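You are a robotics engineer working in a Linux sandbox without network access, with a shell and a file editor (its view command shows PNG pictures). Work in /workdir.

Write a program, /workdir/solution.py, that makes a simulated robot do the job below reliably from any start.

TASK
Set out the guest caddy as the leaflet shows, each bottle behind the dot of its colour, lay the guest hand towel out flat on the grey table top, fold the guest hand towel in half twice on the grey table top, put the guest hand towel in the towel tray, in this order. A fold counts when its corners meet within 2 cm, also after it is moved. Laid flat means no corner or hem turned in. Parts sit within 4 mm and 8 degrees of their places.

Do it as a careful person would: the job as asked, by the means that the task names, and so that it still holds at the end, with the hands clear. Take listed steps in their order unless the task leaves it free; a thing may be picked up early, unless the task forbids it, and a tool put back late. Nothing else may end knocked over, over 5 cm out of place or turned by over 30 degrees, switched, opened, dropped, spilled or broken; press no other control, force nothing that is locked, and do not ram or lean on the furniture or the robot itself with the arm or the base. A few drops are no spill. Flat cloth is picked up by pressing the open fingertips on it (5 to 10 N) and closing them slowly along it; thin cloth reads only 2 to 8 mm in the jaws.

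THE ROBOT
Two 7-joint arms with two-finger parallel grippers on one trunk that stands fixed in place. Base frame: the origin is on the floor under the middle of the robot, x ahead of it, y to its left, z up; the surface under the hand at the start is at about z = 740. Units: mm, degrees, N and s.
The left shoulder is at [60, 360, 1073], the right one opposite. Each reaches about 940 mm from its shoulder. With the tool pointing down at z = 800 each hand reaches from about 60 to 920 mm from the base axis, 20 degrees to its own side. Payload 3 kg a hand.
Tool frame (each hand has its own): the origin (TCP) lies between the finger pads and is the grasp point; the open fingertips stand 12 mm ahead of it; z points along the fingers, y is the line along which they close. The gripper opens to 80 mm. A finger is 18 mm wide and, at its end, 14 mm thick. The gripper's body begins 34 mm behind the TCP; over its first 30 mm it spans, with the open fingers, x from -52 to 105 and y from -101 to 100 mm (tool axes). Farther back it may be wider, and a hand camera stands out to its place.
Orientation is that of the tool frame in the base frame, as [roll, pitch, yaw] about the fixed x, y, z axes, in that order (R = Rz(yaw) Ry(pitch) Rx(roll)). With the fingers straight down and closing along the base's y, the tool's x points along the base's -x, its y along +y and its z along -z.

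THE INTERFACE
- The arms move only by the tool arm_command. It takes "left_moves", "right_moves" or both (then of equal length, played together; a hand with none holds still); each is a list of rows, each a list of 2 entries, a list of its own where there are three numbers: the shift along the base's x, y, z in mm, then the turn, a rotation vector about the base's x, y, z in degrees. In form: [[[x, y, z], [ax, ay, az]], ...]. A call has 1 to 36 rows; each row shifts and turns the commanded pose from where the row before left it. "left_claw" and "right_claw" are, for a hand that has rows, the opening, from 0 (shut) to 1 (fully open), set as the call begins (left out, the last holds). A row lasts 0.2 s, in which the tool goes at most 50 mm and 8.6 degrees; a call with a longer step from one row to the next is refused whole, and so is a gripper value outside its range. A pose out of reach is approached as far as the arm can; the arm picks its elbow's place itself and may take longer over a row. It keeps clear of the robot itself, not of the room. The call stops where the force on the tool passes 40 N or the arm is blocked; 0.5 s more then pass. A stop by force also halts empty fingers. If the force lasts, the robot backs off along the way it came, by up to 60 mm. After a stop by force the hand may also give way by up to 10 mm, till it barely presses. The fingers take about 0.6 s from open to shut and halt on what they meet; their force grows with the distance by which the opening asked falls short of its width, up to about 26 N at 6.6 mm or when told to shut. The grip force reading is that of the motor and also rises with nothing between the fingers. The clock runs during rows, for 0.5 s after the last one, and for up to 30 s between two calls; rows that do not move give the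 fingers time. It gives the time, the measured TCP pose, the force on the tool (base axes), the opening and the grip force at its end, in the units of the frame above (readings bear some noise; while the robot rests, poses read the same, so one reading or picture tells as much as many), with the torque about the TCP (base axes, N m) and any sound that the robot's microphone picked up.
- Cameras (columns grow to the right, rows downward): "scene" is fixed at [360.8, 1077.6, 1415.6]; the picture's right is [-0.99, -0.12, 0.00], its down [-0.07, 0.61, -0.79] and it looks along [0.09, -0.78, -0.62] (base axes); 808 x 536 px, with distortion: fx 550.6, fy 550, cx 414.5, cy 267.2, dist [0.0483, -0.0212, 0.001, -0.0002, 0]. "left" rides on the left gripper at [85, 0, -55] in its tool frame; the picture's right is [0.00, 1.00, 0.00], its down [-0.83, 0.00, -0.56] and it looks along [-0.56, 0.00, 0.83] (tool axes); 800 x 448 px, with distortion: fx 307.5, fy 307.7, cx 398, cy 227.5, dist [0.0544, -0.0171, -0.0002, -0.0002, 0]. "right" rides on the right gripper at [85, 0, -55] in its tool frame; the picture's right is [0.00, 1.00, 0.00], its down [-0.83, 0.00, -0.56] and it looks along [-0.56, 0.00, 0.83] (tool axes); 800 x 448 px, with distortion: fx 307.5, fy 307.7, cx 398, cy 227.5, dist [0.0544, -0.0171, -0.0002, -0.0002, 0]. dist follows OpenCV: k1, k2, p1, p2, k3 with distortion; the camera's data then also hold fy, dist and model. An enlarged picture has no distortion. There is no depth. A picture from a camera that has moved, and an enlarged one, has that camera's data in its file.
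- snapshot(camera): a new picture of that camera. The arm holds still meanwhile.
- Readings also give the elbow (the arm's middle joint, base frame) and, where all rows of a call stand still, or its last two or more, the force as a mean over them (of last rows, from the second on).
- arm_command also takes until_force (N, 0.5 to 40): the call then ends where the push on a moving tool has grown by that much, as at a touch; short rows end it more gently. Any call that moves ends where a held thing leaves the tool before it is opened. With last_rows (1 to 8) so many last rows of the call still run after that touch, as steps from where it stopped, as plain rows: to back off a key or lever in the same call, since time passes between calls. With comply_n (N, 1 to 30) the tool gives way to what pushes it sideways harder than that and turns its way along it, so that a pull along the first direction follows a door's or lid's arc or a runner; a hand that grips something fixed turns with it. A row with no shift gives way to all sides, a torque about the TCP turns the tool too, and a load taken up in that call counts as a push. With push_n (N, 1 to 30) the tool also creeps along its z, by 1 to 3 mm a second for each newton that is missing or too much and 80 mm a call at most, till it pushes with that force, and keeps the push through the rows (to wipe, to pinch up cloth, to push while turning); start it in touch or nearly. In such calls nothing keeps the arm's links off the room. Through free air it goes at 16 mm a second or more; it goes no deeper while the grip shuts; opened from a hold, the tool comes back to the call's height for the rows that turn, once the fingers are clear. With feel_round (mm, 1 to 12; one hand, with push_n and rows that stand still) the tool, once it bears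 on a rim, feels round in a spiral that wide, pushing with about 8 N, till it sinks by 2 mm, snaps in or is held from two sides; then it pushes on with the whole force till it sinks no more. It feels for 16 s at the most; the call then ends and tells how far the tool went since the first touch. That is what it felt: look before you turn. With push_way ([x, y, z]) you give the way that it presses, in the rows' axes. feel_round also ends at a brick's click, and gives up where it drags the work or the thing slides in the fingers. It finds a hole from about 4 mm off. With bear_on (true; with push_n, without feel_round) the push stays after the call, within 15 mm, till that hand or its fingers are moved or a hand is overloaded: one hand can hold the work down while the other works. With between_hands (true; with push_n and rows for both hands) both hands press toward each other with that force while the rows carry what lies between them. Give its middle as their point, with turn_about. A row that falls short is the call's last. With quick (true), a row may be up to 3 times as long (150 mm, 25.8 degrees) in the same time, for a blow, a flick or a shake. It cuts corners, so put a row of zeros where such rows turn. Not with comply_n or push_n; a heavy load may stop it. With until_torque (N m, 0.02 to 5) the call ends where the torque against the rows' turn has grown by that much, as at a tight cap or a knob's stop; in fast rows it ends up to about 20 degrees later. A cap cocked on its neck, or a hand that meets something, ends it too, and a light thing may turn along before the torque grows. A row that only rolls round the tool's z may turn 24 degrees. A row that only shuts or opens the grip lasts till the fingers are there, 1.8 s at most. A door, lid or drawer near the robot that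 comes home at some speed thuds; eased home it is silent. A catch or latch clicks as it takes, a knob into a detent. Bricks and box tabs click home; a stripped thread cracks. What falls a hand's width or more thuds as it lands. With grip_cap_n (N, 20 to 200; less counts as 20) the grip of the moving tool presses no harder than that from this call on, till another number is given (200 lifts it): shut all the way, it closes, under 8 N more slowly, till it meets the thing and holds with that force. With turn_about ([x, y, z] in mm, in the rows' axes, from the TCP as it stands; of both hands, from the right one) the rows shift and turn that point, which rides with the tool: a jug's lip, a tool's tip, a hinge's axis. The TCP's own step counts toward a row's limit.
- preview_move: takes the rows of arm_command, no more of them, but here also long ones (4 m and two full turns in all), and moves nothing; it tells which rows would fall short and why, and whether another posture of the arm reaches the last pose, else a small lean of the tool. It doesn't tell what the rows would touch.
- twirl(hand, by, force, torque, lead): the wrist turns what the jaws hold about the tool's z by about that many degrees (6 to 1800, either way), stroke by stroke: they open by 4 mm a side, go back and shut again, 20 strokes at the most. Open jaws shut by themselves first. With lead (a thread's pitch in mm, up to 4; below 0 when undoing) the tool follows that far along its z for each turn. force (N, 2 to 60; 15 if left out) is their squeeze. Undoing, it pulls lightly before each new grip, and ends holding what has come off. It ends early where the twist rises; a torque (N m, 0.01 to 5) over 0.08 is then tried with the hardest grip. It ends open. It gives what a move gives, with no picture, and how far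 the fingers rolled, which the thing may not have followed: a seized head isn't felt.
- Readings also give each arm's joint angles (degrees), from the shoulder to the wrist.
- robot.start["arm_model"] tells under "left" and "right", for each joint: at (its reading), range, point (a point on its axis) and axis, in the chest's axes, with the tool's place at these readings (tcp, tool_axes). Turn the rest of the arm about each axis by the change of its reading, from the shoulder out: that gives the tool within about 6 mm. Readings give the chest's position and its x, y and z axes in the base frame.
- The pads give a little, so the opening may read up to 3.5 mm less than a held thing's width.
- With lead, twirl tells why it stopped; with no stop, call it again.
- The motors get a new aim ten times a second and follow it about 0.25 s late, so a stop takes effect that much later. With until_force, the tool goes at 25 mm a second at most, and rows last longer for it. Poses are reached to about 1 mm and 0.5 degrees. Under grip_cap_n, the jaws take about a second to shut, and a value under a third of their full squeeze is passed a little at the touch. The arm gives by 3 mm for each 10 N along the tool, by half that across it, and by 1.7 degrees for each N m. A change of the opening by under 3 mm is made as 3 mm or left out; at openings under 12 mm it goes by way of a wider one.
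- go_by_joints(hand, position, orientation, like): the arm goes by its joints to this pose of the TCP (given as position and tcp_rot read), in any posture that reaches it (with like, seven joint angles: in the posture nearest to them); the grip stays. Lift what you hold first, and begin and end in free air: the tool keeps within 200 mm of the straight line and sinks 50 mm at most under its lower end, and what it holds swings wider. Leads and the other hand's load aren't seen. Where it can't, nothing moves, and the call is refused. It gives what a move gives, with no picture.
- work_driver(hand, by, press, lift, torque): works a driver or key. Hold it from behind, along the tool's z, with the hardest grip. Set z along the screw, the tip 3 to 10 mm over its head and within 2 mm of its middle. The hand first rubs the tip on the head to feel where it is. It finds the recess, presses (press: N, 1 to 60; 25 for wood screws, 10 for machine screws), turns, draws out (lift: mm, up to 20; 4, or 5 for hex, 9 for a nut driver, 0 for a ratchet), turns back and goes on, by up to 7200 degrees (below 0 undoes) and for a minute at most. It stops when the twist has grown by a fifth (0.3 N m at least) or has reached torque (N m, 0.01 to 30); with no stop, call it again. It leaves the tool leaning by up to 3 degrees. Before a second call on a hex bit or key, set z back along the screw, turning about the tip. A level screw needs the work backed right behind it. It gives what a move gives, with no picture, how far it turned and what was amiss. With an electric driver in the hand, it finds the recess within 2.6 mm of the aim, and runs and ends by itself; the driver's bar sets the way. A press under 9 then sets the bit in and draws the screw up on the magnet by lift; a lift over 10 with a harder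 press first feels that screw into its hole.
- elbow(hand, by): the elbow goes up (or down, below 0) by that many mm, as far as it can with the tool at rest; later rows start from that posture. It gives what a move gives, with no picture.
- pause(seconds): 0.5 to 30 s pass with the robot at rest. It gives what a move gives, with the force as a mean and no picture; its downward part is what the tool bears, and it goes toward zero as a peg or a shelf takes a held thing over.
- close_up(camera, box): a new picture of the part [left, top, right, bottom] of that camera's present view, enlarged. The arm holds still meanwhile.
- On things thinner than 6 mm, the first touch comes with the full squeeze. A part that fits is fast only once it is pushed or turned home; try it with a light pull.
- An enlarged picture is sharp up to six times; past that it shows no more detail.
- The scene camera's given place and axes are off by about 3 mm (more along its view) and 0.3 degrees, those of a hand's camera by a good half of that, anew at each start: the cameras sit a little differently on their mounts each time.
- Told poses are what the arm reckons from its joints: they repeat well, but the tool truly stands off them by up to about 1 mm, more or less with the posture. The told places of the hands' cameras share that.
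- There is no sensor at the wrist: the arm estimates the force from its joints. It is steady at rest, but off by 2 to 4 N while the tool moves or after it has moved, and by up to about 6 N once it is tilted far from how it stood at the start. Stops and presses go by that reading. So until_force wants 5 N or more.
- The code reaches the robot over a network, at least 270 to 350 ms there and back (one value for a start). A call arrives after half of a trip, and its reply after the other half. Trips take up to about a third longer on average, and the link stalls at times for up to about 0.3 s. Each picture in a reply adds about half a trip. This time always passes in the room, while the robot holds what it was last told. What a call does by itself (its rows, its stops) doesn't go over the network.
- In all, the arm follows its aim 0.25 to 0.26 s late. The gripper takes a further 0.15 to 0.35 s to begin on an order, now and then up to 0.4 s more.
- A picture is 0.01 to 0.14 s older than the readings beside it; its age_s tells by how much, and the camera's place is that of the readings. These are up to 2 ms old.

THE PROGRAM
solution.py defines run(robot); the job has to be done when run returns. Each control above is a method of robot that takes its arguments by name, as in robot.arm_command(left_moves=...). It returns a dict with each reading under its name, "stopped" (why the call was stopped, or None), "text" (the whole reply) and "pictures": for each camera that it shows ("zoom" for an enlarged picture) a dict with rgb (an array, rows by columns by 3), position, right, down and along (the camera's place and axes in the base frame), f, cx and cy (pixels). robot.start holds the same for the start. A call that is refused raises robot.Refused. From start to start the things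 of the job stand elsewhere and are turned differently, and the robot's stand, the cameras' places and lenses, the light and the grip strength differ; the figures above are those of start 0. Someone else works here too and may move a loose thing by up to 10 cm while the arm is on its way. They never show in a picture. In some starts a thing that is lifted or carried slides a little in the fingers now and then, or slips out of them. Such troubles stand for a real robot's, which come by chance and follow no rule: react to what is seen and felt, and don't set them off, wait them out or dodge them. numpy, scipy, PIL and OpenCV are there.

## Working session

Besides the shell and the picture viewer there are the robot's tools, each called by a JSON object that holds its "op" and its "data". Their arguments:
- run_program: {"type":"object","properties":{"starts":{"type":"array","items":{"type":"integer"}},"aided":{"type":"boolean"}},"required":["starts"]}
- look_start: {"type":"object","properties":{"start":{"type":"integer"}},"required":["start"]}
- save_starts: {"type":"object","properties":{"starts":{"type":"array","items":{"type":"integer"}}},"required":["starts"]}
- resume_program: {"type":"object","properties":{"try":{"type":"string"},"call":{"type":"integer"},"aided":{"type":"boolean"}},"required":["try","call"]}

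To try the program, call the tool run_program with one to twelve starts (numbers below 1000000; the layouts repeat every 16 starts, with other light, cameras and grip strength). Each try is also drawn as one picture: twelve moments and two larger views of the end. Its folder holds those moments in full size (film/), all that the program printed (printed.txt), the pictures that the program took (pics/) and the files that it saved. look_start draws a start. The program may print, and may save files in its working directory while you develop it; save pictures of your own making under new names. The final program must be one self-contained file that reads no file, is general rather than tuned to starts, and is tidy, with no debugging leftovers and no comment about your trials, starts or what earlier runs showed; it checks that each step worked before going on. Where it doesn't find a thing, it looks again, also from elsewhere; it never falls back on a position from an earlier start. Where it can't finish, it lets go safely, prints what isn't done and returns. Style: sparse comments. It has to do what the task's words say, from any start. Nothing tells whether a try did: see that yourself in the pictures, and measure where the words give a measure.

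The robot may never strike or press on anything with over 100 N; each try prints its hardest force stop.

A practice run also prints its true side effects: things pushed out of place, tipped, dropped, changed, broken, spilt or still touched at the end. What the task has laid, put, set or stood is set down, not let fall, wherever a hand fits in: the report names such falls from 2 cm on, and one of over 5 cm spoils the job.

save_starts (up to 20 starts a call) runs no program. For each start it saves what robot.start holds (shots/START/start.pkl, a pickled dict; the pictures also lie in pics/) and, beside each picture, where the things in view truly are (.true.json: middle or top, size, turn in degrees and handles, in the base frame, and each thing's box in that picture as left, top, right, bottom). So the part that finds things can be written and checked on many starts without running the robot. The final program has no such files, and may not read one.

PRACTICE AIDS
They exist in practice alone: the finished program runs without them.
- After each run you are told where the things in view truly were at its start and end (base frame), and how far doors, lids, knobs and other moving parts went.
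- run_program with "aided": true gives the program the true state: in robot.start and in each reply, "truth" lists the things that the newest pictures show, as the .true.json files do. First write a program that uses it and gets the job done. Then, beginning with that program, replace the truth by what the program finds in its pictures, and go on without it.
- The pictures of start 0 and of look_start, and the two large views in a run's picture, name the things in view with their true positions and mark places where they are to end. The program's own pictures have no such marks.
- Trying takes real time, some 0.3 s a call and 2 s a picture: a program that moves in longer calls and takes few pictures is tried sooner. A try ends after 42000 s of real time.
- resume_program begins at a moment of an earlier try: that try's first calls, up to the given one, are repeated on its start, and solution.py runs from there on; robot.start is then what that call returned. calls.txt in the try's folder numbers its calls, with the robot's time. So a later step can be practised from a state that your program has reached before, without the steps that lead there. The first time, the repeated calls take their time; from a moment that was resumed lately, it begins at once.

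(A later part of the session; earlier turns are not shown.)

{"op": "run_program", "data": {"starts": [304,305,306,307,309,310,311,312,313,316,317,318], "aided": true}}

```text
start 304: the program ran to its end; ended at 1119 s after 581 calls; force stops 0; side effects: none; picture: runs/047_start304/film.png
truly, at the start (base frame, mm): guest shampoo bottle middle [392.0, -57.0, 786.0], turned -105.0 degrees; guest conditioner bottle middle [401.0, -124.0, 786.0], turned -81.0 degrees; guest lotion bottle middle [530.0, 4.0, 786.0], turned 49.0 degrees; guest beaker middle [419.0, -332.0, 783.0], turned 76.0 degrees; guest soap dish middle [416.0, -207.0, 748.0], turned -90.0 degrees; guest soap middle [389.0, 15.0, 751.0], turned -128.0 degrees; guest toothbrush middle [327.0, -206.0, 761.0], turned -6.0 degrees; guest hand towel middle [465.0, 258.0, 761.0], its own corners [[486.0, 194.0, 743.0], [562.0, 260.0, 743.0], [552.0, 345.0, 743.0], [307.0, 329.0, 744.0]], 29% lying open; grey table top top [638.0, 200.0, 740.0], turned -90.0 degrees; towel tray top [495.0, 592.0, 746.0], turned -86.0 degrees; guest caddy middle [592.0, -160.0, 757.0], turned -90.0 degrees; caddy leaflet middle [829.0, -127.0, 873.0], turned -99.0 degrees; toothbrush rest middle [331.0, -182.0, 749.0], turned -96.0 degrees; towel tray middle [495.0, 592.0, 757.0], turned -86.0 degrees
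truly, at the end (base frame, mm): guest conditioner bottle middle [679.0, -113.0, 794.0], turned 129.0 degrees; guest lotion bottle middle [670.0, -156.0, 794.0], turned 51.0 degrees; guest beaker middle [651.0, -210.0, 791.0], turned 79.0 degrees; guest soap dish middle [611.0, -86.0, 756.0], turned -102.0 degrees; guest toothbrush middle [648.0, -263.0, 832.0], turned -102.0 degrees; guest hand towel middle [495.0, 581.0, 758.0], its own corners [[589.0, 652.0, 768.0], [586.0, 650.0, 749.0], [583.0, 661.0, 755.0], [592.0, 662.0, 759.0]], 27% lying open; towel tray top [495.0, 592.0, 746.0], turned -86.0 degrees; towel tray middle [495.0, 592.0, 757.0], turned -86.0 degrees
Done.

start 305: the program ran to its end; ended at 619 s after 334 calls; force stops 0; side effects: none; picture: runs/047_start305/film.png
truly, at the start (base frame, mm): guest shampoo bottle middle [536.0, -304.0, 786.0], turned -77.0 degrees; guest conditioner bottle middle [527.0, -399.0, 786.0], turned -119.0 degrees; guest lotion bottle middle [710.0, -119.0, 786.0], turned 60.0 degrees; guest beaker middle [669.0, -528.0, 783.0], turned -93.0 degrees; guest soap dish middle [504.0, -160.0, 748.0], turned -106.0 degrees; guest soap middle [586.0, -470.0, 751.0], turned -98.0 degrees; guest toothbrush middle [471.0, -354.0, 761.0], turned 5.0 degrees; guest hand towel middle [665.0, 56.0, 762.0], its own corners [[708.0, -6.0, 743.0], [769.0, 61.0, 743.0], [714.0, 187.0, 743.0], [489.0, 79.0, 751.0]], 32% lying open; grey table top top [738.0, 0.0, 740.0], turned -90.0 degrees; towel tray top [702.0, 367.0, 746.0], turned -100.0 degrees; toothbrush rest middle [470.0, -330.0, 749.0], turned -86.0 degrees; guest caddy middle [692.0, -360.0, 757.0], turned -90.0 degrees; towel tray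 middle [702.0, 367.0, 757.0], turned -100.0 degrees; caddy leaflet middle [923.0, -383.0, 873.0], turned -86.0 degrees
truly, at the end (base frame, mm): guest shampoo bottle middle [729.0, -262.0, 794.0], turned -76.0 degrees; guest conditioner bottle middle [728.0, -306.0, 794.0], turned -118.0 degrees; guest lotion bottle middle [728.0, -349.0, 794.0], turned 61.0 degrees; guest beaker middle [721.0, -406.0, 791.0], turned -92.0 degrees; guest soap dish middle [656.0, -294.0, 756.0], turned -90.0 degrees; guest soap middle [655.0, -293.0, 764.0], turned -91.0 degrees; guest toothbrush middle [729.0, -458.0, 832.0], turned -85.0 degrees; guest hand towel middle [706.0, 359.0, 757.0], its own corners [[813.0, 400.0, 772.0], [813.0, 401.0, 749.0], [813.0, 410.0, 754.0], [820.0, 408.0, 758.0]], 27% lying open; grey table top top [738.0, 0.0, 740.0], turned -90.0 degrees; towel tray top [702.0, 367.0, 746.0], turned -100.0 degrees
Done.

start 306: the program ran to its end; ended at 978 s after 467 calls; force stops 0; side effects: none; picture: runs/047_start306/film.png
truly, at the start (base frame, mm): guest shampoo bottle middle [456.0, -272.0, 786.0], turned -75.0 degrees; guest conditioner bottle middle [504.0, -356.0, 786.0], turned -73.0 degrees; guest lotion bottle middle [627.0, -190.0, 786.0], turned 150.0 degrees; guest beaker middle [405.0, -535.0, 783.0], turned -145.0 degrees; guest soap dish middle [499.0, -126.0, 748.0], turned 168.0 degrees; guest soap middle [523.0, -475.0, 751.0], turned 98.0 degrees; guest toothbrush middle [399.0, -397.0, 761.0], turned 2.0 degrees; guest hand towel middle [534.0, -11.0, 763.0], its own corners [[572.0, -74.0, 743.0], [634.0, 3.0, 743.0], [595.0, 107.0, 743.0], [361.0, 25.0, 748.0]], 31% lying open; grey table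 top top [688.0, 0.0, 740.0], turned -90.0 degrees; towel tray top [577.0, 376.0, 746.0], turned -85.0 degrees; toothbrush rest middle [400.0, -373.0, 749.0], turned -88.0 degrees; guest caddy middle [642.0, -360.0, 757.0], turned -90.0 degrees; towel tray middle [577.0, 376.0, 757.0], turned -85.0 degrees
truly, at the end (base frame, mm): guest shampoo bottle middle [678.0, -261.0, 794.0], turned -75.0 degrees; guest conditioner bottle middle [678.0, -305.0, 794.0], turned -73.0 degrees; guest lotion bottle middle [678.0, -349.0, 794.0], turned 150.0 degrees; guest beaker middle [672.0, -406.0, 791.0], turned -146.0 degrees; guest soap dish middle [606.0, -295.0, 756.0], turned 90.0 degrees; guest soap middle [604.0, -295.0, 764.0], turned 90.0 degrees; guest toothbrush middle [679.0, -459.0, 832.0], turned -86.0 degrees; guest hand towel middle [583.0, 371.0, 759.0], its own corners [[688.0, 433.0, 759.0], [688.0, 437.0, 753.0], [680.0, 426.0, 749.0], [686.0, 419.0, 773.0]], 27% lying open; towel tray top [577.0, 376.0, 746.0], turned -85.0 degrees
Done.

start 307: the program ran to its end; ended at 1472 s after 630 calls; force stops 0; side effects: none; picture: runs/047_start307/film.png
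truly, at the start (base frame, mm): guest shampoo bottle middle [403.0, -168.0, 786.0], turned -92.0 degrees; guest conditioner bottle middle [491.0, -310.0, 786.0], turned -75.0 degrees; guest lotion bottle middle [489.0, -104.0, 786.0], turned 80.0 degrees; guest beaker middle [482.0, -374.0, 783.0], turned 179.0 degrees; guest soap dish middle [374.0, -439.0, 748.0], turned 0.0 degrees; guest soap middle [457.0, -239.0, 751.0], turned -39.0 degrees; guest toothbrush middle [331.0, -274.0, 761.0], turned -35.0 degrees; guest hand towel middle [467.0, 102.0, 761.0], its own corners [[466.0, 32.0, 743.0], [560.0, 66.0, 743.0], [583.0, 159.0, 743.0], [339.0, 221.0, 748.0]], 30% lying open; grey table top top [638.0, 100.0, 740.0], turned -90.0 degrees; guest caddy middle [592.0, -260.0, 757.0], turned -90.0 degrees; caddy leaflet middle [802.0, -173.0, 873.0], turned -92.0 degrees; towel tray middle [488.0, 505.0, 757.0], turned -81.0 degrees; toothbrush rest middle [345.0, -255.0, 749.0], turned -125.0 degrees
truly, at the end (base frame, mm): guest shampoo bottle middle [627.0, -162.0, 794.0], turned -92.0 degrees; guest conditioner bottle middle [627.0, -206.0, 794.0], turned -75.0 degrees; guest lotion bottle middle [628.0, -249.0, 794.0], turned 80.0 degrees; guest beaker middle [621.0, -307.0, 791.0], turned 180.0 degrees; guest soap dish middle [555.0, -195.0, 756.0], turned 90.0 degrees; guest soap middle [554.0, -196.0, 764.0], turned -91.0 degrees; guest toothbrush middle [628.0, -359.0, 832.0], turned -87.0 degrees; guest hand towel middle [472.0, 176.0, 755.0], its own corners [[466.0, 56.0, 743.0], [515.0, 172.0, 743.0], [486.0, 374.0, 743.0], [425.0, 93.0, 759.0]], 32% lying open; grey table top top [638.0, 100.0, 740.0], turned -90.0 degrees; towel tray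 top [488.0, 510.0, 746.0], turned -81.0 degrees; towel tray middle [488.0, 510.0, 757.0], turned -81.0 degrees
Not done, towel: its corners meeting within 2 cm

start 309: the program ran to its end; ended at 1490 s after 643 calls; force stops 0; side effects: none; picture: runs/047_start309/film.png
truly, at the start (base frame, mm): guest shampoo bottle middle [492.0, -516.0, 786.0], turned -79.0 degrees; guest conditioner bottle middle [552.0, -568.0, 786.0], turned -55.0 degrees; guest lotion bottle middle [561.0, -480.0, 786.0], turned -120.0 degrees; guest beaker middle [618.0, -748.0, 783.0], turned 58.0 degrees; guest soap dish middle [461.0, -425.0, 748.0], turned -48.0 degrees; guest soap middle [629.0, -357.0, 751.0], turned -159.0 degrees; guest toothbrush middle [439.0, -574.0, 761.0], turned 0.0 degrees; guest hand towel middle [586.0, -165.0, 762.0], its own corners [[618.0, -229.0, 743.0], [684.0, -155.0, 743.0], [655.0, -57.0, 743.0], [412.0, -122.0, 750.0]], 31% lying open; grey table top top [738.0, -200.0, 740.0], turned -90.0 degrees; towel tray top [592.0, 119.0, 746.0], turned -115.0 degrees; toothbrush rest middle [440.0, -550.0, 749.0], turned -90.0 degrees; guest caddy middle [692.0, -560.0, 757.0], turned -90.0 degrees; towel tray middle [592.0, 119.0, 757.0], turned -115.0 degrees
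truly, at the end (base frame, mm): guest shampoo bottle middle [728.0, -462.0, 794.0], turned -78.0 degrees; guest conditioner bottle middle [729.0, -506.0, 794.0], turned -55.0 degrees; guest lotion bottle middle [729.0, -550.0, 794.0], turned -120.0 degrees; guest beaker middle [722.0, -605.0, 791.0], turned 59.0 degrees; guest soap dish middle [657.0, -494.0, 756.0], turned -90.0 degrees; guest soap middle [655.0, -495.0, 764.0], turned -90.0 degrees; guest toothbrush middle [728.0, -658.0, 832.0], turned -85.0 degrees; guest hand towel middle [558.0, -233.0, 747.0], its own corners [[495.0, -371.0, 755.0], [511.0, -80.0, 763.0], [701.0, -88.0, 743.0], [705.0, -384.0, 750.0]], 60% lying open; grey table top top [738.0, -200.0, 740.0], turned -90.0 degrees; towel tray top [591.0, 119.0, 746.0], turned -116.0 degrees; toothbrush rest middle [440.0, -550.0, 749.0], turned -90.0 degrees
Not done, towel: its corners meeting within 2 cm

start 310: the program ran to its end; ended at 1513 s after 716 calls; force stops 0; side effects: none; picture: runs/047_start310/film.png
truly, at the start (base frame, mm): guest shampoo bottle middle [527.0, -347.0, 786.0], turned -116.0 degrees; guest conditioner bottle middle [572.0, -422.0, 786.0], turned -62.0 degrees; guest lotion bottle middle [544.0, -259.0, 786.0], turned -116.0 degrees; guest beaker middle [485.0, -512.0, 783.0], turned -132.0 degrees; guest soap dish middle [505.0, -194.0, 748.0], turned -174.0 degrees; guest soap middle [613.0, -581.0, 751.0], turned -149.0 degrees; guest toothbrush middle [460.0, -369.0, 761.0], turned 8.0 degrees; guest hand towel middle [559.0, 25.0, 762.0], its own corners [[569.0, -43.0, 743.0], [658.0, 7.0, 743.0], [660.0, 98.0, 743.0], [413.0, 118.0, 752.0]], 30% lying open; grey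 table top top [738.0, 0.0, 740.0], turned -90.0 degrees; towel tray top [644.0, 352.0, 746.0], turned -68.0 degrees; toothbrush rest middle [458.0, -345.0, 749.0], turned -82.0 degrees; towel tray middle [644.0, 352.0, 757.0], turned -68.0 degrees; guest caddy middle [692.0, -360.0, 757.0], turned -90.0 degrees; caddy leaflet middle [907.0, -366.0, 873.0], turned -98.0 degrees
truly, at the end (base frame, mm): guest shampoo bottle middle [729.0, -261.0, 794.0], turned -116.0 degrees; guest conditioner bottle middle [727.0, -306.0, 794.0], turned -62.0 degrees; guest lotion bottle middle [728.0, -349.0, 794.0], turned -116.0 degrees; guest beaker middle [721.0, -406.0, 791.0], turned -132.0 degrees; guest soap dish middle [656.0, -295.0, 756.0], turned 90.0 degrees; guest soap middle [657.0, -294.0, 764.0], turned -90.0 degrees; guest toothbrush middle [728.0, -459.0, 832.0], turned -89.0 degrees; guest hand towel middle [492.0, 31.0, 746.0], its own corners [[599.0, 170.0, 743.0], [583.0, -127.0, 743.0], [590.0, -110.0, 749.0], [588.0, 179.0, 746.0]], 52% lying open; grey table top top [738.0, 0.0, 740.0], turned -90.0 degrees; towel tray top [645.0, 355.0, 746.0], turned -69.0 degrees
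Not done, towel: its corners meeting within 2 cm

start 311: the program ran to its end; ended at 1209 s after 561 calls; force stops 0; side effects: none; picture: runs/047_start311/film.png
truly, at the start (base frame, mm): guest shampoo bottle middle [518.0, -238.0, 786.0], turned -74.0 degrees; guest conditioner bottle middle [457.0, -206.0, 786.0], turned -107.0 degrees; guest lotion bottle middle [632.0, -84.0, 786.0], turned -81.0 degrees; guest beaker middle [518.0, -423.0, 783.0], turned -135.0 degrees; guest soap dish middle [443.0, -83.0, 748.0], turned -19.0 degrees; guest soap middle [459.0, -317.0, 751.0], turned -97.0 degrees; guest toothbrush middle [390.0, -254.0, 761.0], turned 3.0 degrees; guest hand towel middle [560.0, 168.0, 761.0], its own corners [[583.0, 101.0, 743.0], [658.0, 166.0, 743.0], [643.0, 267.0, 743.0], [399.0, 240.0, 750.0]], 31% lying open; grey table top top [688.0, 100.0, 740.0], turned -90.0 degrees; towel tray top [634.0, 421.0, 746.0], turned -79.0 degrees; guest caddy middle [642.0, -260.0, 757.0], turned -90.0 degrees; toothbrush rest middle [390.0, -230.0, 749.0], turned -87.0 degrees; towel tray middle [634.0, 421.0, 757.0], turned -79.0 degrees; caddy leaflet middle [878.0, -207.0, 873.0], turned -90.0 degrees
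truly, at the end (base frame, mm): guest shampoo bottle middle [679.0, -162.0, 794.0], turned -74.0 degrees; guest conditioner bottle middle [679.0, -207.0, 794.0], turned -105.0 degrees; guest lotion bottle middle [679.0, -250.0, 794.0], turned -80.0 degrees; guest beaker middle [672.0, -307.0, 791.0], turned -135.0 degrees; guest soap dish middle [607.0, -195.0, 756.0], turned -90.0 degrees; guest soap middle [605.0, -194.0, 764.0], turned -90.0 degrees; guest toothbrush middle [680.0, -360.0, 832.0], turned -87.0 degrees; guest hand towel middle [642.0, 420.0, 758.0], its own corners [[733.0, 500.0, 759.0], [733.0, 499.0, 753.0], [737.0, 489.0, 749.0], [735.0, 492.0, 775.0]], 27% lying open; grey table top top [688.0, 100.0, 740.0], turned -90.0 degrees; towel tray top [634.0, 421.0, 746.0], turned -79.0 degrees
Done.

start 312: the program ran to its end; ended at 1474 s after 594 calls; force stops 0; side effects: none; picture: runs/047_start312/film.png
truly, at the start (base frame, mm): guest shampoo bottle middle [458.0, -277.0, 786.0], turned -167.0 degrees; guest conditioner bottle middle [514.0, -324.0, 786.0], turned -109.0 degrees; guest lotion bottle middle [515.0, -236.0, 786.0], turned -18.0 degrees; guest beaker middle [502.0, -511.0, 783.0], turned -84.0 degrees; guest soap dish middle [501.0, -132.0, 748.0], turned 102.0 degrees; guest soap middle [500.0, -423.0, 751.0], turned -83.0 degrees; guest toothbrush middle [395.0, -379.0, 761.0], turned 1.0 degrees; guest hand towel middle [535.0, 144.0, 766.0], its own corners [[567.0, 83.0, 743.0], [632.0, 150.0, 743.0], [606.0, 247.0, 773.0], [369.0, 194.0, 744.0]], 28% lying open; grey table top top [688.0, 50.0, 740.0], turned -90.0 degrees; towel tray top [646.0, 365.0, 746.0], turned -64.0 degrees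; toothbrush rest middle [396.0, -355.0, 749.0], turned -89.0 degrees; towel tray middle [646.0, 365.0, 757.0], turned -64.0 degrees; guest caddy middle [642.0, -310.0, 757.0], turned -90.0 degrees; caddy leaflet middle [851.0, -211.0, 873.0], turned -88.0 degrees
truly, at the end (base frame, mm): guest shampoo bottle middle [677.0, -211.0, 794.0], turned -166.0 degrees; guest conditioner bottle middle [678.0, -256.0, 794.0], turned -108.0 degrees; guest lotion bottle middle [678.0, -299.0, 794.0], turned -17.0 degrees; guest beaker middle [672.0, -356.0, 791.0], turned -83.0 degrees; guest soap dish middle [605.0, -244.0, 756.0], turned 90.0 degrees; guest soap middle [604.0, -246.0, 764.0], turned -90.0 degrees; guest toothbrush middle [678.0, -408.0, 832.0], turned -85.0 degrees; guest hand towel middle [448.0, -30.0, 751.0], its own corners [[538.0, -212.0, 743.0], [607.0, 72.0, 757.0], [415.0, 147.0, 788.0], [453.0, -121.0, 748.0]], 53% lying open; grey table top top [688.0, 50.0, 740.0], turned -90.0 degrees; towel tray top [646.0, 365.0, 746.0], turned -64.0 degrees
Not done, towel: its corners meeting within 2 cm

start 313: the program ran to its end; ended at 699 s after 398 calls; force stops 0; side effects: none; picture: runs/047_start313/film.png
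truly, at the start (base frame, mm): guest shampoo bottle middle [537.0, -326.0, 786.0], turned -88.0 degrees; guest conditioner bottle middle [518.0, -406.0, 786.0], turned -104.0 degrees; guest lotion bottle middle [649.0, -196.0, 786.0], turned -76.0 degrees; guest beaker middle [404.0, -519.0, 783.0], turned -141.0 degrees; guest soap dish middle [461.0, -320.0, 748.0], turned -79.0 degrees; guest soap middle [451.0, -432.0, 751.0], turned -84.0 degrees; guest toothbrush middle [380.0, -380.0, 761.0], turned -10.0 degrees; guest hand towel middle [541.0, -4.0, 762.0], its own corners [[577.0, -67.0, 743.0], [646.0, 13.0, 743.0], [619.0, 90.0, 743.0], [368.0, 39.0, 750.0]], 31% lying open; grey table top top [688.0, 0.0, 740.0], turned -90.0 degrees; towel tray top [629.0, 373.0, 746.0], turned -69.0 degrees; towel tray middle [629.0, 373.0, 757.0], turned -69.0 degrees; toothbrush rest middle [386.0, -357.0, 749.0], turned -100.0 degrees; guest caddy middle [642.0, -360.0, 757.0], turned -90.0 degrees
truly, at the end (base frame, mm): guest shampoo bottle middle [676.0, -261.0, 794.0], turned -87.0 degrees; guest conditioner bottle middle [676.0, -305.0, 794.0], turned -104.0 degrees; guest lotion bottle middle [677.0, -348.0, 794.0], turned -61.0 degrees; guest beaker middle [671.0, -405.0, 791.0], turned -141.0 degrees; guest soap dish middle [604.0, -294.0, 756.0], turned -90.0 degrees; guest soap middle [604.0, -295.0, 764.0], turned -90.0 degrees; guest toothbrush middle [678.0, -457.0, 832.0], turned -85.0 degrees; guest hand towel middle [644.0, 370.0, 758.0], its own corners [[718.0, 456.0, 777.0], [727.0, 455.0, 749.0], [720.0, 469.0, 755.0], [718.0, 467.0, 766.0]], 27% lying open; grey table top top [688.0, 0.0, 740.0], turned -90.0 degrees; towel tray top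 [629.0, 373.0, 746.0], turned -69.0 degrees
Done.

start 316: the program ran to its end; ended at 1509 s after 662 calls; force stops 2, the hardest at 70 N; side effects: none; picture: runs/047_start316/film.png
truly, at the start (base frame, mm): guest shampoo bottle middle [420.0, -263.0, 786.0], turned 42.0 degrees; guest conditioner bottle middle [478.0, -254.0, 786.0], turned -104.0 degrees; guest lotion bottle middle [578.0, -95.0, 786.0], turned -59.0 degrees; guest beaker middle [452.0, -367.0, 783.0], turned 167.0 degrees; guest soap dish middle [427.0, -493.0, 748.0], turned 138.0 degrees; guest soap middle [363.0, -28.0, 751.0], turned 154.0 degrees; guest toothbrush middle [329.0, -253.0, 761.0], turned -23.0 degrees; guest hand towel middle [524.0, 149.0, 762.0], its own corners [[556.0, 87.0, 743.0], [619.0, 161.0, 743.0], [591.0, 258.0, 743.0], [350.0, 191.0, 750.0]], 31% lying open; grey table top top [638.0, 100.0, 740.0], turned -90.0 degrees; towel tray top [583.0, 475.0, 746.0], turned -76.0 degrees; guest caddy middle [592.0, -260.0, 757.0], turned -90.0 degrees; toothbrush rest middle [339.0, -232.0, 749.0], turned -113.0 degrees; caddy leaflet middle [795.0, -218.0, 873.0], turned -83.0 degrees; towel tray middle [583.0, 475.0, 757.0], turned -76.0 degrees
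truly, at the end (base frame, mm): guest shampoo bottle middle [627.0, -162.0, 794.0], turned 42.0 degrees; guest conditioner bottle middle [628.0, -206.0, 794.0], turned -105.0 degrees; guest lotion bottle middle [627.0, -250.0, 794.0], turned -58.0 degrees; guest beaker middle [621.0, -307.0, 791.0], turned 168.0 degrees; guest soap dish middle [555.0, -196.0, 756.0], turned 91.0 degrees; guest soap middle [555.0, -196.0, 764.0], turned 90.0 degrees; guest toothbrush middle [629.0, -359.0, 832.0], turned -89.0 degrees; guest hand towel middle [577.0, 164.0, 743.0], its own corners [[364.0, 28.0, 743.0], [376.0, 319.0, 752.0], [790.0, 304.0, 745.0], [776.0, 7.0, 743.0]], 100% lying open; grey table top top [638.0, 100.0, 740.0], turned -90.0 degrees; towel tray top [597.0, 479.0, 746.0], turned -75.0 degrees
Not done, towel: its corners meeting within 2 cm

start 317: the program ran to its end; ended at 1514 s after 681 calls; force stops 1, the hardest at 40 N; side effects: none; picture: runs/047_start317/film.png
truly, at the start (base frame, mm): guest shampoo bottle middle [350.0, -200.0, 786.0], turned -107.0 degrees; guest conditioner bottle middle [384.0, -343.0, 786.0], turned 98.0 degrees; guest lotion bottle middle [425.0, -22.0, 786.0], turned -17.0 degrees; guest beaker middle [564.0, -435.0, 783.0], turned 168.0 degrees; guest soap dish middle [242.0, -96.0, 748.0], turned -101.0 degrees; guest soap middle [296.0, -398.0, 751.0], turned -89.0 degrees; guest toothbrush middle [235.0, -243.0, 761.0], turned 5.0 degrees; guest hand towel middle [417.0, 142.0, 761.0], its own corners [[420.0, 74.0, 743.0], [514.0, 119.0, 743.0], [526.0, 203.0, 743.0], [281.0, 246.0, 749.0]], 31% lying open; grey table top top [538.0, 100.0, 740.0], turned -90.0 degrees;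 towel tray top [393.0, 394.0, 746.0], turned -75.0 degrees; caddy leaflet middle [745.0, -130.0, 873.0], turned -85.0 degrees; towel tray middle [393.0, 394.0, 757.0], turned -75.0 degrees; guest caddy middle [492.0, -260.0, 757.0], turned -90.0 degrees
truly, at the end (base frame, mm): guest conditioner bottle middle [530.0, -206.0, 794.0], turned 68.0 degrees; guest lotion bottle middle [529.0, -250.0, 794.0], turned -16.0 degrees; guest beaker middle [522.0, -307.0, 791.0], turned 168.0 degrees; guest soap dish middle [455.0, -195.0, 756.0], turned -90.0 degrees; guest soap middle [455.0, -194.0, 764.0], turned 90.0 degrees; guest toothbrush middle [530.0, -358.0, 832.0], turned -90.0 degrees; guest hand towel middle [310.0, 132.0, 751.0], its own corners [[397.0, 201.0, 774.0], [402.0, 204.0, 743.0], [403.0, 216.0, 748.0], [400.0, 222.0, 755.0]], 28% lying open; grey table top top [538.0, 100.0, 740.0], turned -90.0 degrees; towel tray top [383.0, 389.0, 746.0], turned -78.0 degrees; towel tray middle [383.0, 389.0, 757.0], turned -78.0 degrees
Not done, towel: its corners meeting within 2 cm

start 318: the program ran to its end; ended at 1203 s after 553 calls; force stops 0; side effects: none; picture: runs/047_start318/film.png
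truly, at the start (base frame, mm): guest shampoo bottle middle [348.0, -100.0, 786.0], turned -17.0 degrees; guest conditioner bottle middle [383.0, -300.0, 786.0], turned -146.0 degrees; guest lotion bottle middle [438.0, -33.0, 786.0], turned 175.0 degrees; guest beaker middle [305.0, -399.0, 783.0], turned -75.0 degrees; guest soap dish middle [352.0, -14.0, 748.0], turned -147.0 degrees; guest soap middle [342.0, -167.0, 751.0], turned 94.0 degrees; guest toothbrush middle [287.0, -214.0, 761.0], turned 0.0 degrees; guest hand towel middle [445.0, 213.0, 761.0], its own corners [[448.0, 145.0, 743.0], [541.0, 188.0, 743.0], [555.0, 268.0, 743.0], [309.0, 320.0, 748.0]], 30% lying open; grey table top top [588.0, 150.0, 740.0], turned -90.0 degrees; towel tray top [449.0, 557.0, 746.0], turned -61.0 degrees; caddy leaflet middle [765.0, -162.0, 873.0], turned -89.0 degrees; guest caddy middle [542.0, -210.0, 757.0], turned -90.0 degrees; toothbrush rest middle [288.0, -190.0, 749.0], turned -90.0 degrees
truly, at the end (base frame, mm): guest conditioner bottle middle [578.0, -155.0, 794.0], turned -174.0 degrees; guest lotion bottle middle [578.0, -200.0, 794.0], turned 176.0 degrees; guest beaker middle [574.0, -256.0, 791.0], turned -90.0 degrees; guest soap dish middle [505.0, -145.0, 756.0], turned 91.0 degrees; guest soap middle [505.0, -146.0, 764.0], turned -90.0 degrees; guest toothbrush middle [580.0, -309.0, 832.0], turned -93.0 degrees; guest hand towel middle [454.0, 553.0, 758.0], its own corners [[512.0, 659.0, 753.0], [510.0, 662.0, 758.0], [514.0, 652.0, 772.0], [522.0, 647.0, 749.0]], 27% lying open; grey table top top [588.0, 150.0, 740.0], turned -90.0 degrees; towel tray top [449.0, 558.0, 746.0], turned -61.0 degrees; towel tray middle [449.0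, 558.0, 757.0], turned -61.0 degrees
Done.
```

```bash
cd /workdir; cat /tmp/s44.sh; for s in 307 309; do echo ==== $s; bash /tmp/s44.sh 047_start$s | cut -c1-190 | head -150; done
```

```text
for n in "$@"; do echo "== $n"; awk '/choose_site/{p=1} p' /workdir/runs/$n/log.txt | grep -vE "gauge|TRIM|shift|STOP.*force on the tool changed|drop lean|PREVIEW|sight 25|INSP|lay sure|would fall|hems|is_flat -> True|unfold ->|see_brush|look_over|judge" | sed -E 's/ \[\(\[.*\)\]//; s/pinch -> //; s/, 7([0-9][0-9])\]/|\1]/g; s/, /,/g; s/ pitch.*//; s/\]\] [01]\.[0-9]+ [78].*/]]/; s/^[0-9]+ //; s/draw_taut [0-9.]+ ->/taut/; s/stopped in row [0-9]+//; s/; the commanded.*//; /look a0.2[456] \[2/d; /look a0.(49|5[012]) \[/s/ \[\[.*//; /look a(0.9[89]|1.0)/s/ \[\[.*//; /look a/s/ \[\[.*//; /pleat/s/ \[\[.*//; s/\.[0-9] / /' | cut -c1-110 | tr '\n' ';' | sed 's/  */ /g; s/;\([0-9.]* \(ERR\|TRAY\|DONE\)\)/\n\1/g'; echo; done
==== 307
== 047_start307
368 choose_site -> None [403.9 218.5] [603.9 178.5] 1 edge 288 ;382 look a0.30 [182,188,199,231];403 True L1/1 d34 gap[4.6,3.1];412 taut 125.83 ;440 look a0.99 [416,297,412,296];461 True L1/
479 ERR1 0 [-107,4,12] [-61,14,22];490 look a0.49 [189,291,207,303];517 False L2/1 d48 gap[5.3,0.0];529 look a0.48 [189,293,203,295];554 False L2/1 d48 gap[5.5,0.0];568 look a0.47 [185,291,2
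1467 DONE {'caddy': [],'towel': ['its corners meeting within 2 cm']};
==== 309
== 047_start309
350 choose_site -> None [ 422.2 -228.7] [ 622.2 -228.7] -1 edge 386 ;358 look a0.32 [189,193,201,242];389 pleat -> True [9.9];398 drag -> True ;410 look a0.32 [244,198,147,225];434 True L1/1
508 ERR1 0 [-6,11,10] [23,18,7];520 look a0.51 [206,300,212,301];543 True L2/1 d48 gap[5.3,5.5];549 taut 126.97 ;581 look a1.00 [418,297,412,295];605 True L1/1 d34 gap[4.6,8.7]
623 ERR1 0 [-4,10,13] [23,16,7];635 look a0.51 [209,300,214,303];658 True L2/1 d48 gap[4.8,6.0];664 taut 127.13 ;690 look a0.99 [412,298,411,290];713 True L1/1 d34 gap[4.8,4.8]
731 ERR1 0 [-5,11,7] [18,16,1];742 look a0.51 [208,303,211,301];765 True L2/1 d48 gap[4.4,4.8];772 taut 129.10 ;798 look a0.99 [416,297,417,291];822 True L1/1 d34 gap[4.6,4.4]
840 ERR1 1 [-6,12,7] [17,15,1];851 look a0.51 [207,303,208,302];885 True L2/2 d56 gap[6.4,4.6];908 look a0.49 [207,286,209,285];917 look a0.49 [207,286,209,285];929 look a0.49 [207,285,210,2
1482 DONE {'caddy': [],'towel': ['its corners meeting within 2 cm']};
```

```bash
cd /workdir; cat src/g_towel.py | sed -n 1,420p
```

```text
# ---------------------------------------------------------------- holding cloth

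# The inner finger pins the cloth so deep from its edge. The outer one pushes the edge up against it, and by its height
# over the table takes that many of the layers. What ends up in the jaws falls flat again when they open.
Pinch = namedtuple("Pinch", "layers taken depth gap inner outer from_side in_jaws")
SINGLE = Pinch(1, 1, 34, 41, 3.6, 1.0, 18, 35)
DOUBLE = Pinch(2, 2, 56, 62, 7.2, 0.3, 15, 49)
PACKET = Pinch(4, 4, 66, 73, 14.4, -0.5, 0, 49)
TOP_LAYER = Pinch(2, 1, 48, 55, 9.0, 9.7, 28, 40)
TOP_CORNER = Pinch(4, 1, 44, 50, 18.4, 19.6, 20, 40)
TOP_HALF = Pinch(4, 2, 60, 67, 18.0, 14.5, 55, 49)
ARM_GIVE = 1.8
AHEAD = vec(1, 0)


def together(*steps):
    return {hand: [step[hand] for step in steps] for hand in steps[0]}


def raised(poses, z):
    return {hand: moved(pose, z=z) for hand, pose in poses.items()}


def tips_of(pose):
    return carry(frame_of(pose), (0, 0, FINGERTIP))


def wrist_gap(poses):
    wrists, tips = (np.subtract(*[carry(frame_of(pose), (0, 0, z)) for pose in poses.values()]) for z in (-207, 0))
    return min(norm(wrists) - 30 * abs(tips[0]) / norm(tips), norm(tips) + 110)


def elbow_room(poses):
    """0 where two hands have room beside each other, infinite where they would meet."""
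    gap = wrist_gap(poses) if len(poses) > 1 else math.inf
    return max(0, 256 - gap) if gap > 205 else math.inf


def eased(poses, line=None):
    """The same fingertips, with the hands leaning as far as their reach needs: along the line, if one is given."""
    choices = []
    for hand, pose in poses.items():
        tips, best = tips_of(pose), []
        sideways = left_of(way(pose[3]))
        for toward in (sideways, way(azimuth(hand, tips))) if line is None else (line,):
            options = [(angle, tips_at(tips[:2], tips[2], pose[3], pose[4:] + angle * toward)) for angle in range(-68, 69, 4)]
            best.append(min(((min(strain(hand, p), 100 + abs(stretch(hand, p) - 450)) + 0.35 * abs(angle)
                              + 20 * max(0, TABLE + 12 - p[2] - (PALM @ axes(p)[2]).min()), p)
                             for angle, p in options), key=cost_of))
        choices.append(best)
    options = [(sum(cost for cost, _ in choice), dict(zip(poses, (pose for _, pose in choice))))
               for choice in itertools.product(*choices)]
    return min(options, key=lambda option: option[0] + min(elbow_room(option[1]), 200))[1]


def deeper(pinch, misses):
    more = min(4 * misses, 8, 80 - pinch.gap)
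    return pinch._replace(depth=pinch.depth + more, gap=pinch.gap + more, in_jaws=pinch.in_jaws + 0.7 * more)


def facing(corners):
    """For each hand, the way along the hem toward the other."""
    return {hand: unit(corners[OTHER[hand]] - corners[hand]) for hand in corners}


def across(corners, toward):
    normal = left_of(facing(corners)["left"])
    return normal * np.sign(normal @ toward)


def midway(corners):
    return np.mean(list(corners.values()), 0)


def on_hem(hand, spot, along, inward, z, pitch=0.0, roll=0.0):
    """Fingers astride a line along the hem, with the camera outward."""
    return tips_at(spot, z, easy_yaw(hand, spot, heading(along)), pitch * along + roll * inward)


def slope_of(pinch):
    return (pinch.inner - pinch.outer) / (pinch.gap + 14)


def pinching(hand, corner, along, inward, pinch, pitch):
    spot = corner + pinch.from_side * along + (pinch.depth - pinch.gap / 2) * inward
    z = TABLE + 0.3 + pinch.inner - slope_of(pinch) * pinch.gap / 2 + 0.157 * abs(pitch)
    return on_hem(hand, spot, along, inward, z, pitch, math.degrees(slope_of(pinch)))


def inward_of(pose, pinch):
    closing = left_of(way(pose[3]))
    return closing * np.sign(closing @ pose[4:] * slope_of(pinch))


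def respaced(corners, span):
    """Corners so far apart; of two that lie one behind the other, the far one stays."""
    along, excess = facing(corners), norm(np.subtract(*corners.values())) - span
    return {hand: corner + along[hand] * excess * (1 + along[hand][0]) / 2 for hand, corner in corners.items()}


def abreast(hands, half, middle, z, onward=AHEAD):
    """Poses that hold a hem so high, square to the way onward."""
    return eased({hand: tips_at(middle + half * SIDE[hand] * left_of(onward), TABLE + z, heading(onward) - 90 * SIDE[hand])
                  for hand in hands})


def swing(start, goal):
    """Steps from one hold to another in which the hands turn round their middle, and rise early."""
    ends = [{hand: tips_of(pose) for hand, pose in poses.items()} for poses in (start, goal)]
    steps = []
    for share in (0.25, 0.5, 0.75):
        step, middle = {}, np.average([midway(end) for end in ends], 0, (1 - share, share))
        for hand in start:
            first, last = (end[hand][:2] - midway(end)[:2] for end in ends)
            angle = heading(last) + (1 - share) * wrap(heading(first) - heading(last))
            xy = middle[:2] + np.interp(share, (0, 1), (norm(first), norm(last))) * way(angle)
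            z = np.interp(math.sqrt(share), (0, 1), [end[hand][2] for end in ends])
            step[hand] = tips_at(xy, z, np.interp(share, (0, 1), (start[hand][3], goal[hand][3])))
        steps.append(eased(step))
    return steps + [goal]


def trailing(hands, half, origin, onward, length, spare=0):
    """Steps from where the towel hangs free to where its held hem lies at the origin, and the rest onward from it.
    The free end must be moving when it lands, or it rolls under. A spare length piles up under the hands."""
    path = np.array([(length + 44, length + 7)] * 6 + [(0.9 * length, 0.85 * length), (0.47 * length, 0.44 * length),
                                                        (65, 48), (SINGLE.in_jaws, 10)])
    if spare:
        path = np.maximum(path - (spare, 0), (75, 45))
    return [abreast(hands, half, origin + far * onward, z, onward) for far, z in path]


def clear_of(blocks, poses):
    """The same poses, raised as far as the hands need."""
    return next((higher for higher in (raised(poses, z) for z in range(0, 160, 12))
                 if all(crowding(pose, 30, blocks) < math.inf for pose in higher.values())), raised(poses, 160))


def pinch_room(pose, pinch, blocks, room=12.0):
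    """The crowding of a pinch, which must not get a wall between its fingers."""
    return max(crowding(moved(pose, z=3), gap, blocks, room=room) for gap in (pinch.gap, pinch.gap - 22))


def level_quad(near, depth):
    return near + np.array([(depth, -0.5), (depth, 0.5), (0, 0.5), (0, -0.5)]) * (1, WIDTH)


# ---------------------------------------------------------------- the towel

Stroke = namedtuple("Stroke", "cost starts targets pitches picks drops")
FOLDED_LENGTH, FOLDED_WIDTH = 207.0, 153.0
SHAPES = ((LENGTH, WIDTH, 16), (FOLDED_LENGTH, WIDTH, 24), (FOLDED_LENGTH, FOLDED_WIDTH, 36))
TRAY_FLOOR, TRAY_ROOM = TABLE + 6, vec(138, 103)
# In the second fold the upper layer takes the shorter way round, so the first one sets it a little aside.
SET_ASIDE = 11.0
MEET, PATIENCE = 20.0, 3200.0


class Towel:
    def __init__(self, bench):
        self.bench, self.arms, self.eyes = bench, bench.arms, bench.eyes
        self.note(bench.caddy[:2, 3] + (-70, 380))
        self.near = self.far = self.sideways = None
        self.misses = self.slides = self.relays = self.idle = self.crosswise = 0
        self.hint, self.shunned = ([], 0), []
        self.least_area, self.set_aside, self.apart = 0.977, 0.0, {}

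    def note(self, where, layers=1, hem_end=0.0):
        """Notes how the towel has been left."""
        self.where, self.layers, self.hem_end = where, layers, hem_end
        self.upper_hem, self.tries, self.lift = None, 0, 0.0

    # ---- seeing

    def look(self, layers=1):
        """The whole outline, from above."""
        best = None
        for distance, shift in ((560, 0), (560, 0), (620, 0), (620, 250), (620, -250)):
            view = self.bench.look_at(self.where + (-15, shift), distance - 50 * layers)
            self.bench.spot_tray([view])
            outline = Outline(view, layers)
            if outline.area:
                best, self.where = outline, outline.middle
                if outline.seen.mean() > (0.995 if distance < 600 else 0.9):
                    break
        if best is None:
            raise GiveUp("the towel isn't found")
        return best

    def sight(self, corners, outward, layers, within):
        """Each hand's camera finds its corner anew; None if one doesn't."""
        along, found = facing(corners), {}
        for hand, corner in corners.items():
            outline = Outline(self.eyes.look(hand), layers)
            found[hand] = outline.square_corner(corner, heading(outward - along[hand]), within)
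        return None if any(corner is None for corner in found.values()) else found

    # ---- planning

    def stroke(self, starts, targets, pinch, blocks):
        """The best lean of each hand along the hem for taking these corners to those."""
        onward, rated = unit(midway(targets) - midway(starts)), {}
        for hand in HANDS:
            along, ahead, rated[hand] = facing(starts)[hand], facing(targets)[hand], []
            for pitch in range(-30, 31, 6):
                poses = [pinching(hand, starts[hand], along, across(starts, onward), pinch, pitch),
                         on_hem(hand, targets[hand] + pinch.from_side * ahead - pinch.in_jaws * onward, ahead, onward,
                                TABLE + 6 + 12 * pinch.taken, pitch)]
                cost = sum(strain(hand, pose) for pose in poses) + 0.3 * abs(pitch) + 0.4 * max(0, 24 * along[0] - pitch) * (along[0] > 0.7)
                if cost < math.inf:
                    rated[hand].append((cost + sum(crowding(moved(pose, z=2), pinch.gap, blocks) for pose in poses), pitch, *poses))
        options = [Stroke(math.inf, starts, targets, None, None, None)]
        for pair in itertools.product(*rated.values()):
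            costs, pitches, picks, drops = (dict(zip(HANDS, values)) for values in zip(*pair))
            options.append(Stroke(sum(costs.values()) + elbow_room(picks), starts, targets, pitches, picks, drops))
        return min(options, key=cost_of)

    def first_strokes(self, quad, far, blocks):
        targets = {hand: far + (0, WIDTH / 2 * SIDE[hand]) for hand in HANDS}
        return [self.stroke({"left": quad[2], "right": quad[3]}, targets, SINGLE, blocks)]

    def second_strokes(self, quad, sideways, blocks):
        order = (0, 1) if sideways > 0 else (1, 0)
        return sorted((self.stroke(*({far: quad[a], OTHER[far]: quad[3 - a]} for a in order), DOUBLE, blocks)
                       for far in HANDS), key=cost_of)

    def choose_site(self):
        """Where the near hem is to lie when the towel is spread, where the far one when it is folded,
        and toward which side the second fold goes."""
        blocks, edge, rated = self.bench.blocks(), self.bench.edge, []
        area = lattice((0, LENGTH), (-WIDTH / 2, WIDTH / 2), step=12)
        area = area[np.abs((area - (LENGTH / 2, 0)) / (LENGTH, WIDTH)).max(1) > 0.49]
        for near in lattice((edge + 12, edge + 132), self.bench.caddy[1, 3] + (270, 550), step=8):
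            clear = np.array([block.beside(area + near).min() for block in blocks])
            folded = min(norm(near + (9, 135 * SIDE[hand]) - SHOULDER[hand][:2]) for hand in HANDS)
            far = max(norm(near + (LENGTH, 135 * SIDE[hand]) - SHOULDER[hand][:2]) for hand in HANDS)
            rated.append((np.sum((40 - clear).clip(0) ** 2) / 16 + max(0, edge + 34 - near[0]) ** 2 / 8
                          + max(0, 325 - folded) ** 2 / 25 + max(0, far - 790) ** 2 / 400
                          + sum(4 * max(0, 24 - norm(near - old)) for old in self.shunned), near))
        for _, self.near in sorted(rated, key=cost_of)[:40]:
            if self.first_strokes(level_quad(self.near, LENGTH), self.near + (280, 0), blocks)[0].cost < math.inf:
                break
        rated = []
        for shift in lattice((200, 320), (-40, 40), step=40):
            far = self.near + shift
            clear = min(block.beside(area * (0.6, 1) + far - (FOLDED_LENGTH + 20, 0)).min() for block in blocks)
            cost = (self.first_strokes(level_quad(self.near, LENGTH), far, blocks)[0].cost + max(0, 45 - clear) ** 2 / 12
                    + 0.3 * abs(shift[1]) + 0.03 * abs(far[0] - 580))
            half = level_quad(far - (FOLDED_LENGTH, 0), FOLDED_LENGTH)
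            rated += [(cost + stroke.cost - 4 * sideways, far, sideways, stroke)
                      for sideways in (1, -1) for stroke in self.second_strokes(half, sideways, blocks)]
        rated.sort(key=cost_of)
        _, self.far, self.sideways, _ = next((option for option in rated if option[0] < math.inf
                                              and self.approach(option[3].picks, option[3].drops)), rated[0])
        self.shunned.append(self.near)

    def grips(self, hand, corner, sense, pinch, blocks):
        """(cost, pose) for the ways to pinch the hem that leaves a corner anticlockwise (1) or clockwise (-1)."""
        hem, found = heading(corner.inward) - sense * corner.angle / 2, []
        side = pinch.from_side + np.clip(pinch.depth / math.tan(math.radians(min(corner.angle, 90))), 0, 16)
        for skew, pitch in itertools.product((0, -14, 16, -26, 32), range(-36, 37, 6)):
            if pitch == -36 and found and min(map(cost_of, found)) < 15 + abs(skew):
                break
            along = way(hem - sense * skew)
            at = corner.at + (side - 0.5 * skew) * way(hem) - pinch.from_side * along
            pose = pinching(hand, at, along, sense * left_of(along), pinch, pitch)
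            cost = strain(hand, pose) + 0.3 * abs(pitch) + abs(skew) if tips_of(pose)[0] > self.bench.edge + 8 else math.inf
            if cost < math.inf and (crowded := crowding(moved(pose, z=2), pinch.gap, blocks)) < 15:
                found.append((cost + crowded, pose))
        return found

    def hem_grips(self, first, second, pinch):
        """Poses of both hands for pinching the ends of a hem, the best first, then some with more room between them."""
        blocks, found = self.bench.blocks(), []
        for hand in HANDS:
            turning = wrap(heading((first.at - second.at) * SIDE[hand]) - 90)
            if abs(turning) > 135:
                continue
            untwisted = ([grip for grip in self.grips(h, *end, pinch, blocks) if abs(grip[1][3] + 90 * SIDE[h] - turning) < 120]
                         for h, end in ((hand, (first, 1)), (OTHER[hand], (second, -1))))
            options = [(a + b + elbow_room({hand: p, OTHER[hand]: q}) + abs(turning) / 4, {hand: p, OTHER[hand]: q})
                       for (a, p), (b, q) in itertools.product(*untwisted)]
            while options:
                found.append(min(options, key=cost_of))
                options = [option for option in options if wrist_gap(option[1]) > wrist_gap(found[-1][1]) + 35]
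        return [poses for cost, poses in sorted(found, key=cost_of)[:5] if cost < 170]

    def crosswise_site(self):
        """Where to lay a long hem so that both hands can then take the short one on the right."""
        for shift in sorted(lattice((20, 100), (50, 130), step=40), key=norm):
            near = self.near + shift
            if self.hem_grips(*hem_between(near + (0, -190), near + (WIDTH, -190)), SINGLE):
                return near
        return self.near + (60, 70)

    def short_length(self):
        """How far beyond the near end of the site a hem may lie for both hands to take it."""
        return next((length for length in (310, 270, 230)
                     if self.hem_grips(*hem_between(*level_quad(self.near, length + 10)[:2]), SINGLE)), 230)

    def plain_grip(self, outline, wanted):
        """A pose for pinching a pleat out of the cloth, well inside the outline and near the wanted spot."""
        blocks, rated = self.bench.blocks(), []
        spots = lattice(*zip(outline.points.min(0), outline.points.max(0)), step=15)
        spots = sorted(spots, key=lambda spot: norm(spot - wanted) - 4 * min(outline.inside(spot), 40))
        tray = Block(self.bench.tray[:3, 3], TABLE + 35, (131, 96), heading(self.bench.tray[:, 0]))
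        for rank, spot in enumerate(spots[:60]):
            in_tray = tray.beside(spot) < -40
            for hand, yaw in itertools.product(HANDS, (0, 45, 90, 135)):
                pose = tips_at(spot, TABLE + 6 + 32 * in_tray, easy_yaw(hand, spot, yaw, 180))
                pose = eased({hand: pose}, way(yaw))[hand]
                cost = strain(hand, pose) + 0.3 * norm(pose[4:]) + rank if spot[0] > self.bench.edge + 45 else math.inf
                if cost < math.inf:
                    rated.append((cost + crowding(pose, 60, blocks), {hand: pose}))
            if rated and min(rated, key=cost_of)[0] < rank + 15:
                break
        return next((poses for cost, poses in sorted(rated, key=cost_of)[:6] if cost < math.inf and self.hover(poses)), None)

    # ---- handling

    def approach(self, poses, *later):
        """Paths to over these poses, if the hands can go on from there through the later ones."""
        for aside in (set(HANDS) - set(poses), HANDS):
            for hand in aside:
                self.bench.park(hand)
            paths = self.arms.routes(eased(raised(poses, 95)), self.bench.headroom())
            if self.arms.can_follow({hand: paths[hand] + [step[hand] for step in (poses, *later)] for hand in poses}):
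                return paths
        return None

    def hover(self, poses, *later):
        paths = self.approach(poses, *later)
        return paths and self.arms.follow(paths, gap=80)

    def pinch(self, poses, pinch):
        arms, near = self.arms, raised(poses, 3 + 2.4 * pinch.layers)
        arms.follow(together(eased(raised(poses, 65)), *[raised(poses, 42)] * 3), gap=pinch.gap)
        arms.follow(together(near), 8, until_force=9)
        if all(arms.pose(hand)[2] < near[hand][2] + 8 for hand in poses):
            arms.follow(together(*[raised(poses, -ARM_GIVE)] * 2), 0.8 + 0.4 * pinch.layers, grip_cap_n=20)
            self.squeeze({hand: inward_of(pose, pinch) for hand, pose in poses.items()}, pinch)
        self.misses = 0 if self.holds(poses) else self.misses + 1
        return not self.misses or self.release(poses, pinch.gap)

    def squeeze(self, inward, pinch):
        """Closes by steps, while the hands follow so that the inner fingers stay where they are."""
        gaps = (pinch.gap, 0.72 * pinch.gap, 0.46 * pinch.gap, 0)
        for wide, narrow, sink in zip(gaps, gaps[1:], (slope_of(pinch), slope_of(pinch) / 2, 0)):
            shift = (wide - max(narrow, 3 * pinch.taken)) / 4
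            self.arms.command({hand: [[(shift * vec(way, -sink)).tolist(), [0, 0, 0]]] * 2 + [STILL]
                               for hand, way in inward.items()}, narrow)
        self.arms.command({hand: [[[0, 0, 5], [0, 0, 0]]] + [STILL] * 2 for hand in inward}, 0)

    def pleat(self, poses):
        """Feels down onto the cloth and pinches it."""
        self.arms.hold(poses, gap=60)
        low = {hand: moved(pose, z=TABLE + 2.5 - carry(frame_of(pose), fingers(60))[:, 2].min()) for hand, pose in poses.items()}
        self.arms.follow(together(low), 5, until_force=6)
        self.arms.hold(poses, 4, push_n=7)
        self.arms.hold(poses, 6, gap=0, push_n=7, grip_cap_n=20)
        return self.holds(poses) or self.release(poses)

    def holds(self, hands):
        return all(1.2 < self.arms.gap(hand) < 27 for hand in hands)

    def held(self, hands):
        return {hand: self.arms.pose(hand) for hand in hands}

    def carry(self, *steps, step=25):
        paths = together(*steps)
        self.arms.follow(paths, step)
        return not self.arms.now["stopped"] and self.arms.lag(paths) < 25 and self.holds(paths)

    def release(self, hands, gap=50, shift=(0, 0)):
        rows = [STILL] * 3 + [[[*map(float, vec(shift) / 3), 0], [0, 0, 0]]] * (3 if any(shift) else 1)
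        self.arms.command(dict.fromkeys(hands, rows), max(gap, *(self.arms.gap(hand) + 8 for hand in hands)))
        poses = self.held(hands)
        self.arms.follow(together(raised(poses, 25), eased(raised(poses, 100))), 20)
        return False

    def diagonal(self, hand):
        onward = unit(vec(LENGTH, 200))
        return trailing([hand], 0, self.near + (15, -100), onward, 440)

    def put_down(self):
        """After a slip, whatever is still held is trailed down toward the robot."""
        self.arms.hold(HANDS, 3)
        poses = self.held(hand for hand in HANDS if self.holds([hand]))
        if poses and midway(poses)[2] > TABLE + 70:
            if len(poses) == 1:
                (hand, pose), = poses.items()
                self.bench.park(OTHER[hand])
                steps = [step for step in self.diagonal(hand)[4:] if step[hand][2] < pose[2] + 30]
            else:
                shift = self.near + (150, 0) - midway(poses)[:2]
                steps = [eased({hand: moved(pose, shift, TABLE + 40 - pose[2]) for hand, pose in poses.items()})]
            self.carry(*[clear_of(self.bench.blocks(), step) for step in steps])
        self.note(self.near + (180, 0), 4 if self.layers == 4 else 1, self.hem_end)
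        return self.release(poses or HANDS)

    def draw_taut(self, half):
        """Parts the hands till the hem between them pulls; gives half their distance."""
        self.arms.follow(together(abreast(HANDS, 190, self.near + (150, 0), 280)), 2, until_force=6)
        return max(half, np.subtract(*[tips_of(self.arms.pose(hand)) for hand in HANDS])[1] / 2 - 2)

    def lay(self, poses, doubled=False, farther=0):
        """Lifts the pinched towel till it hangs, and trails it down onto the site.
        If the hands hold it doubled, the free end is laid where they can take it next."""
        lifted, two_hems = eased(raised(poses, 50)), min(map(self.arms.gap, HANDS)) > 6.5
        half = np.clip(norm(np.subtract(*map(tips_of, poses.values()))) / 2 - 8, 100, 122)
        if not self.carry(lifted, *swing(lifted, abreast(HANDS, half, self.near + (150, 0), 280)), step=35):
            return self.put_down()
        half = self.draw_taut(half)
        self.crosswise = self.crosswise + 1 if half > 148 else 0
        if self.crosswise:
            origin, length = self.crosswise_site(), WIDTH
            steps = trailing(HANDS, min(half, 170), origin, AHEAD, WIDTH + 25)
        else:
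```

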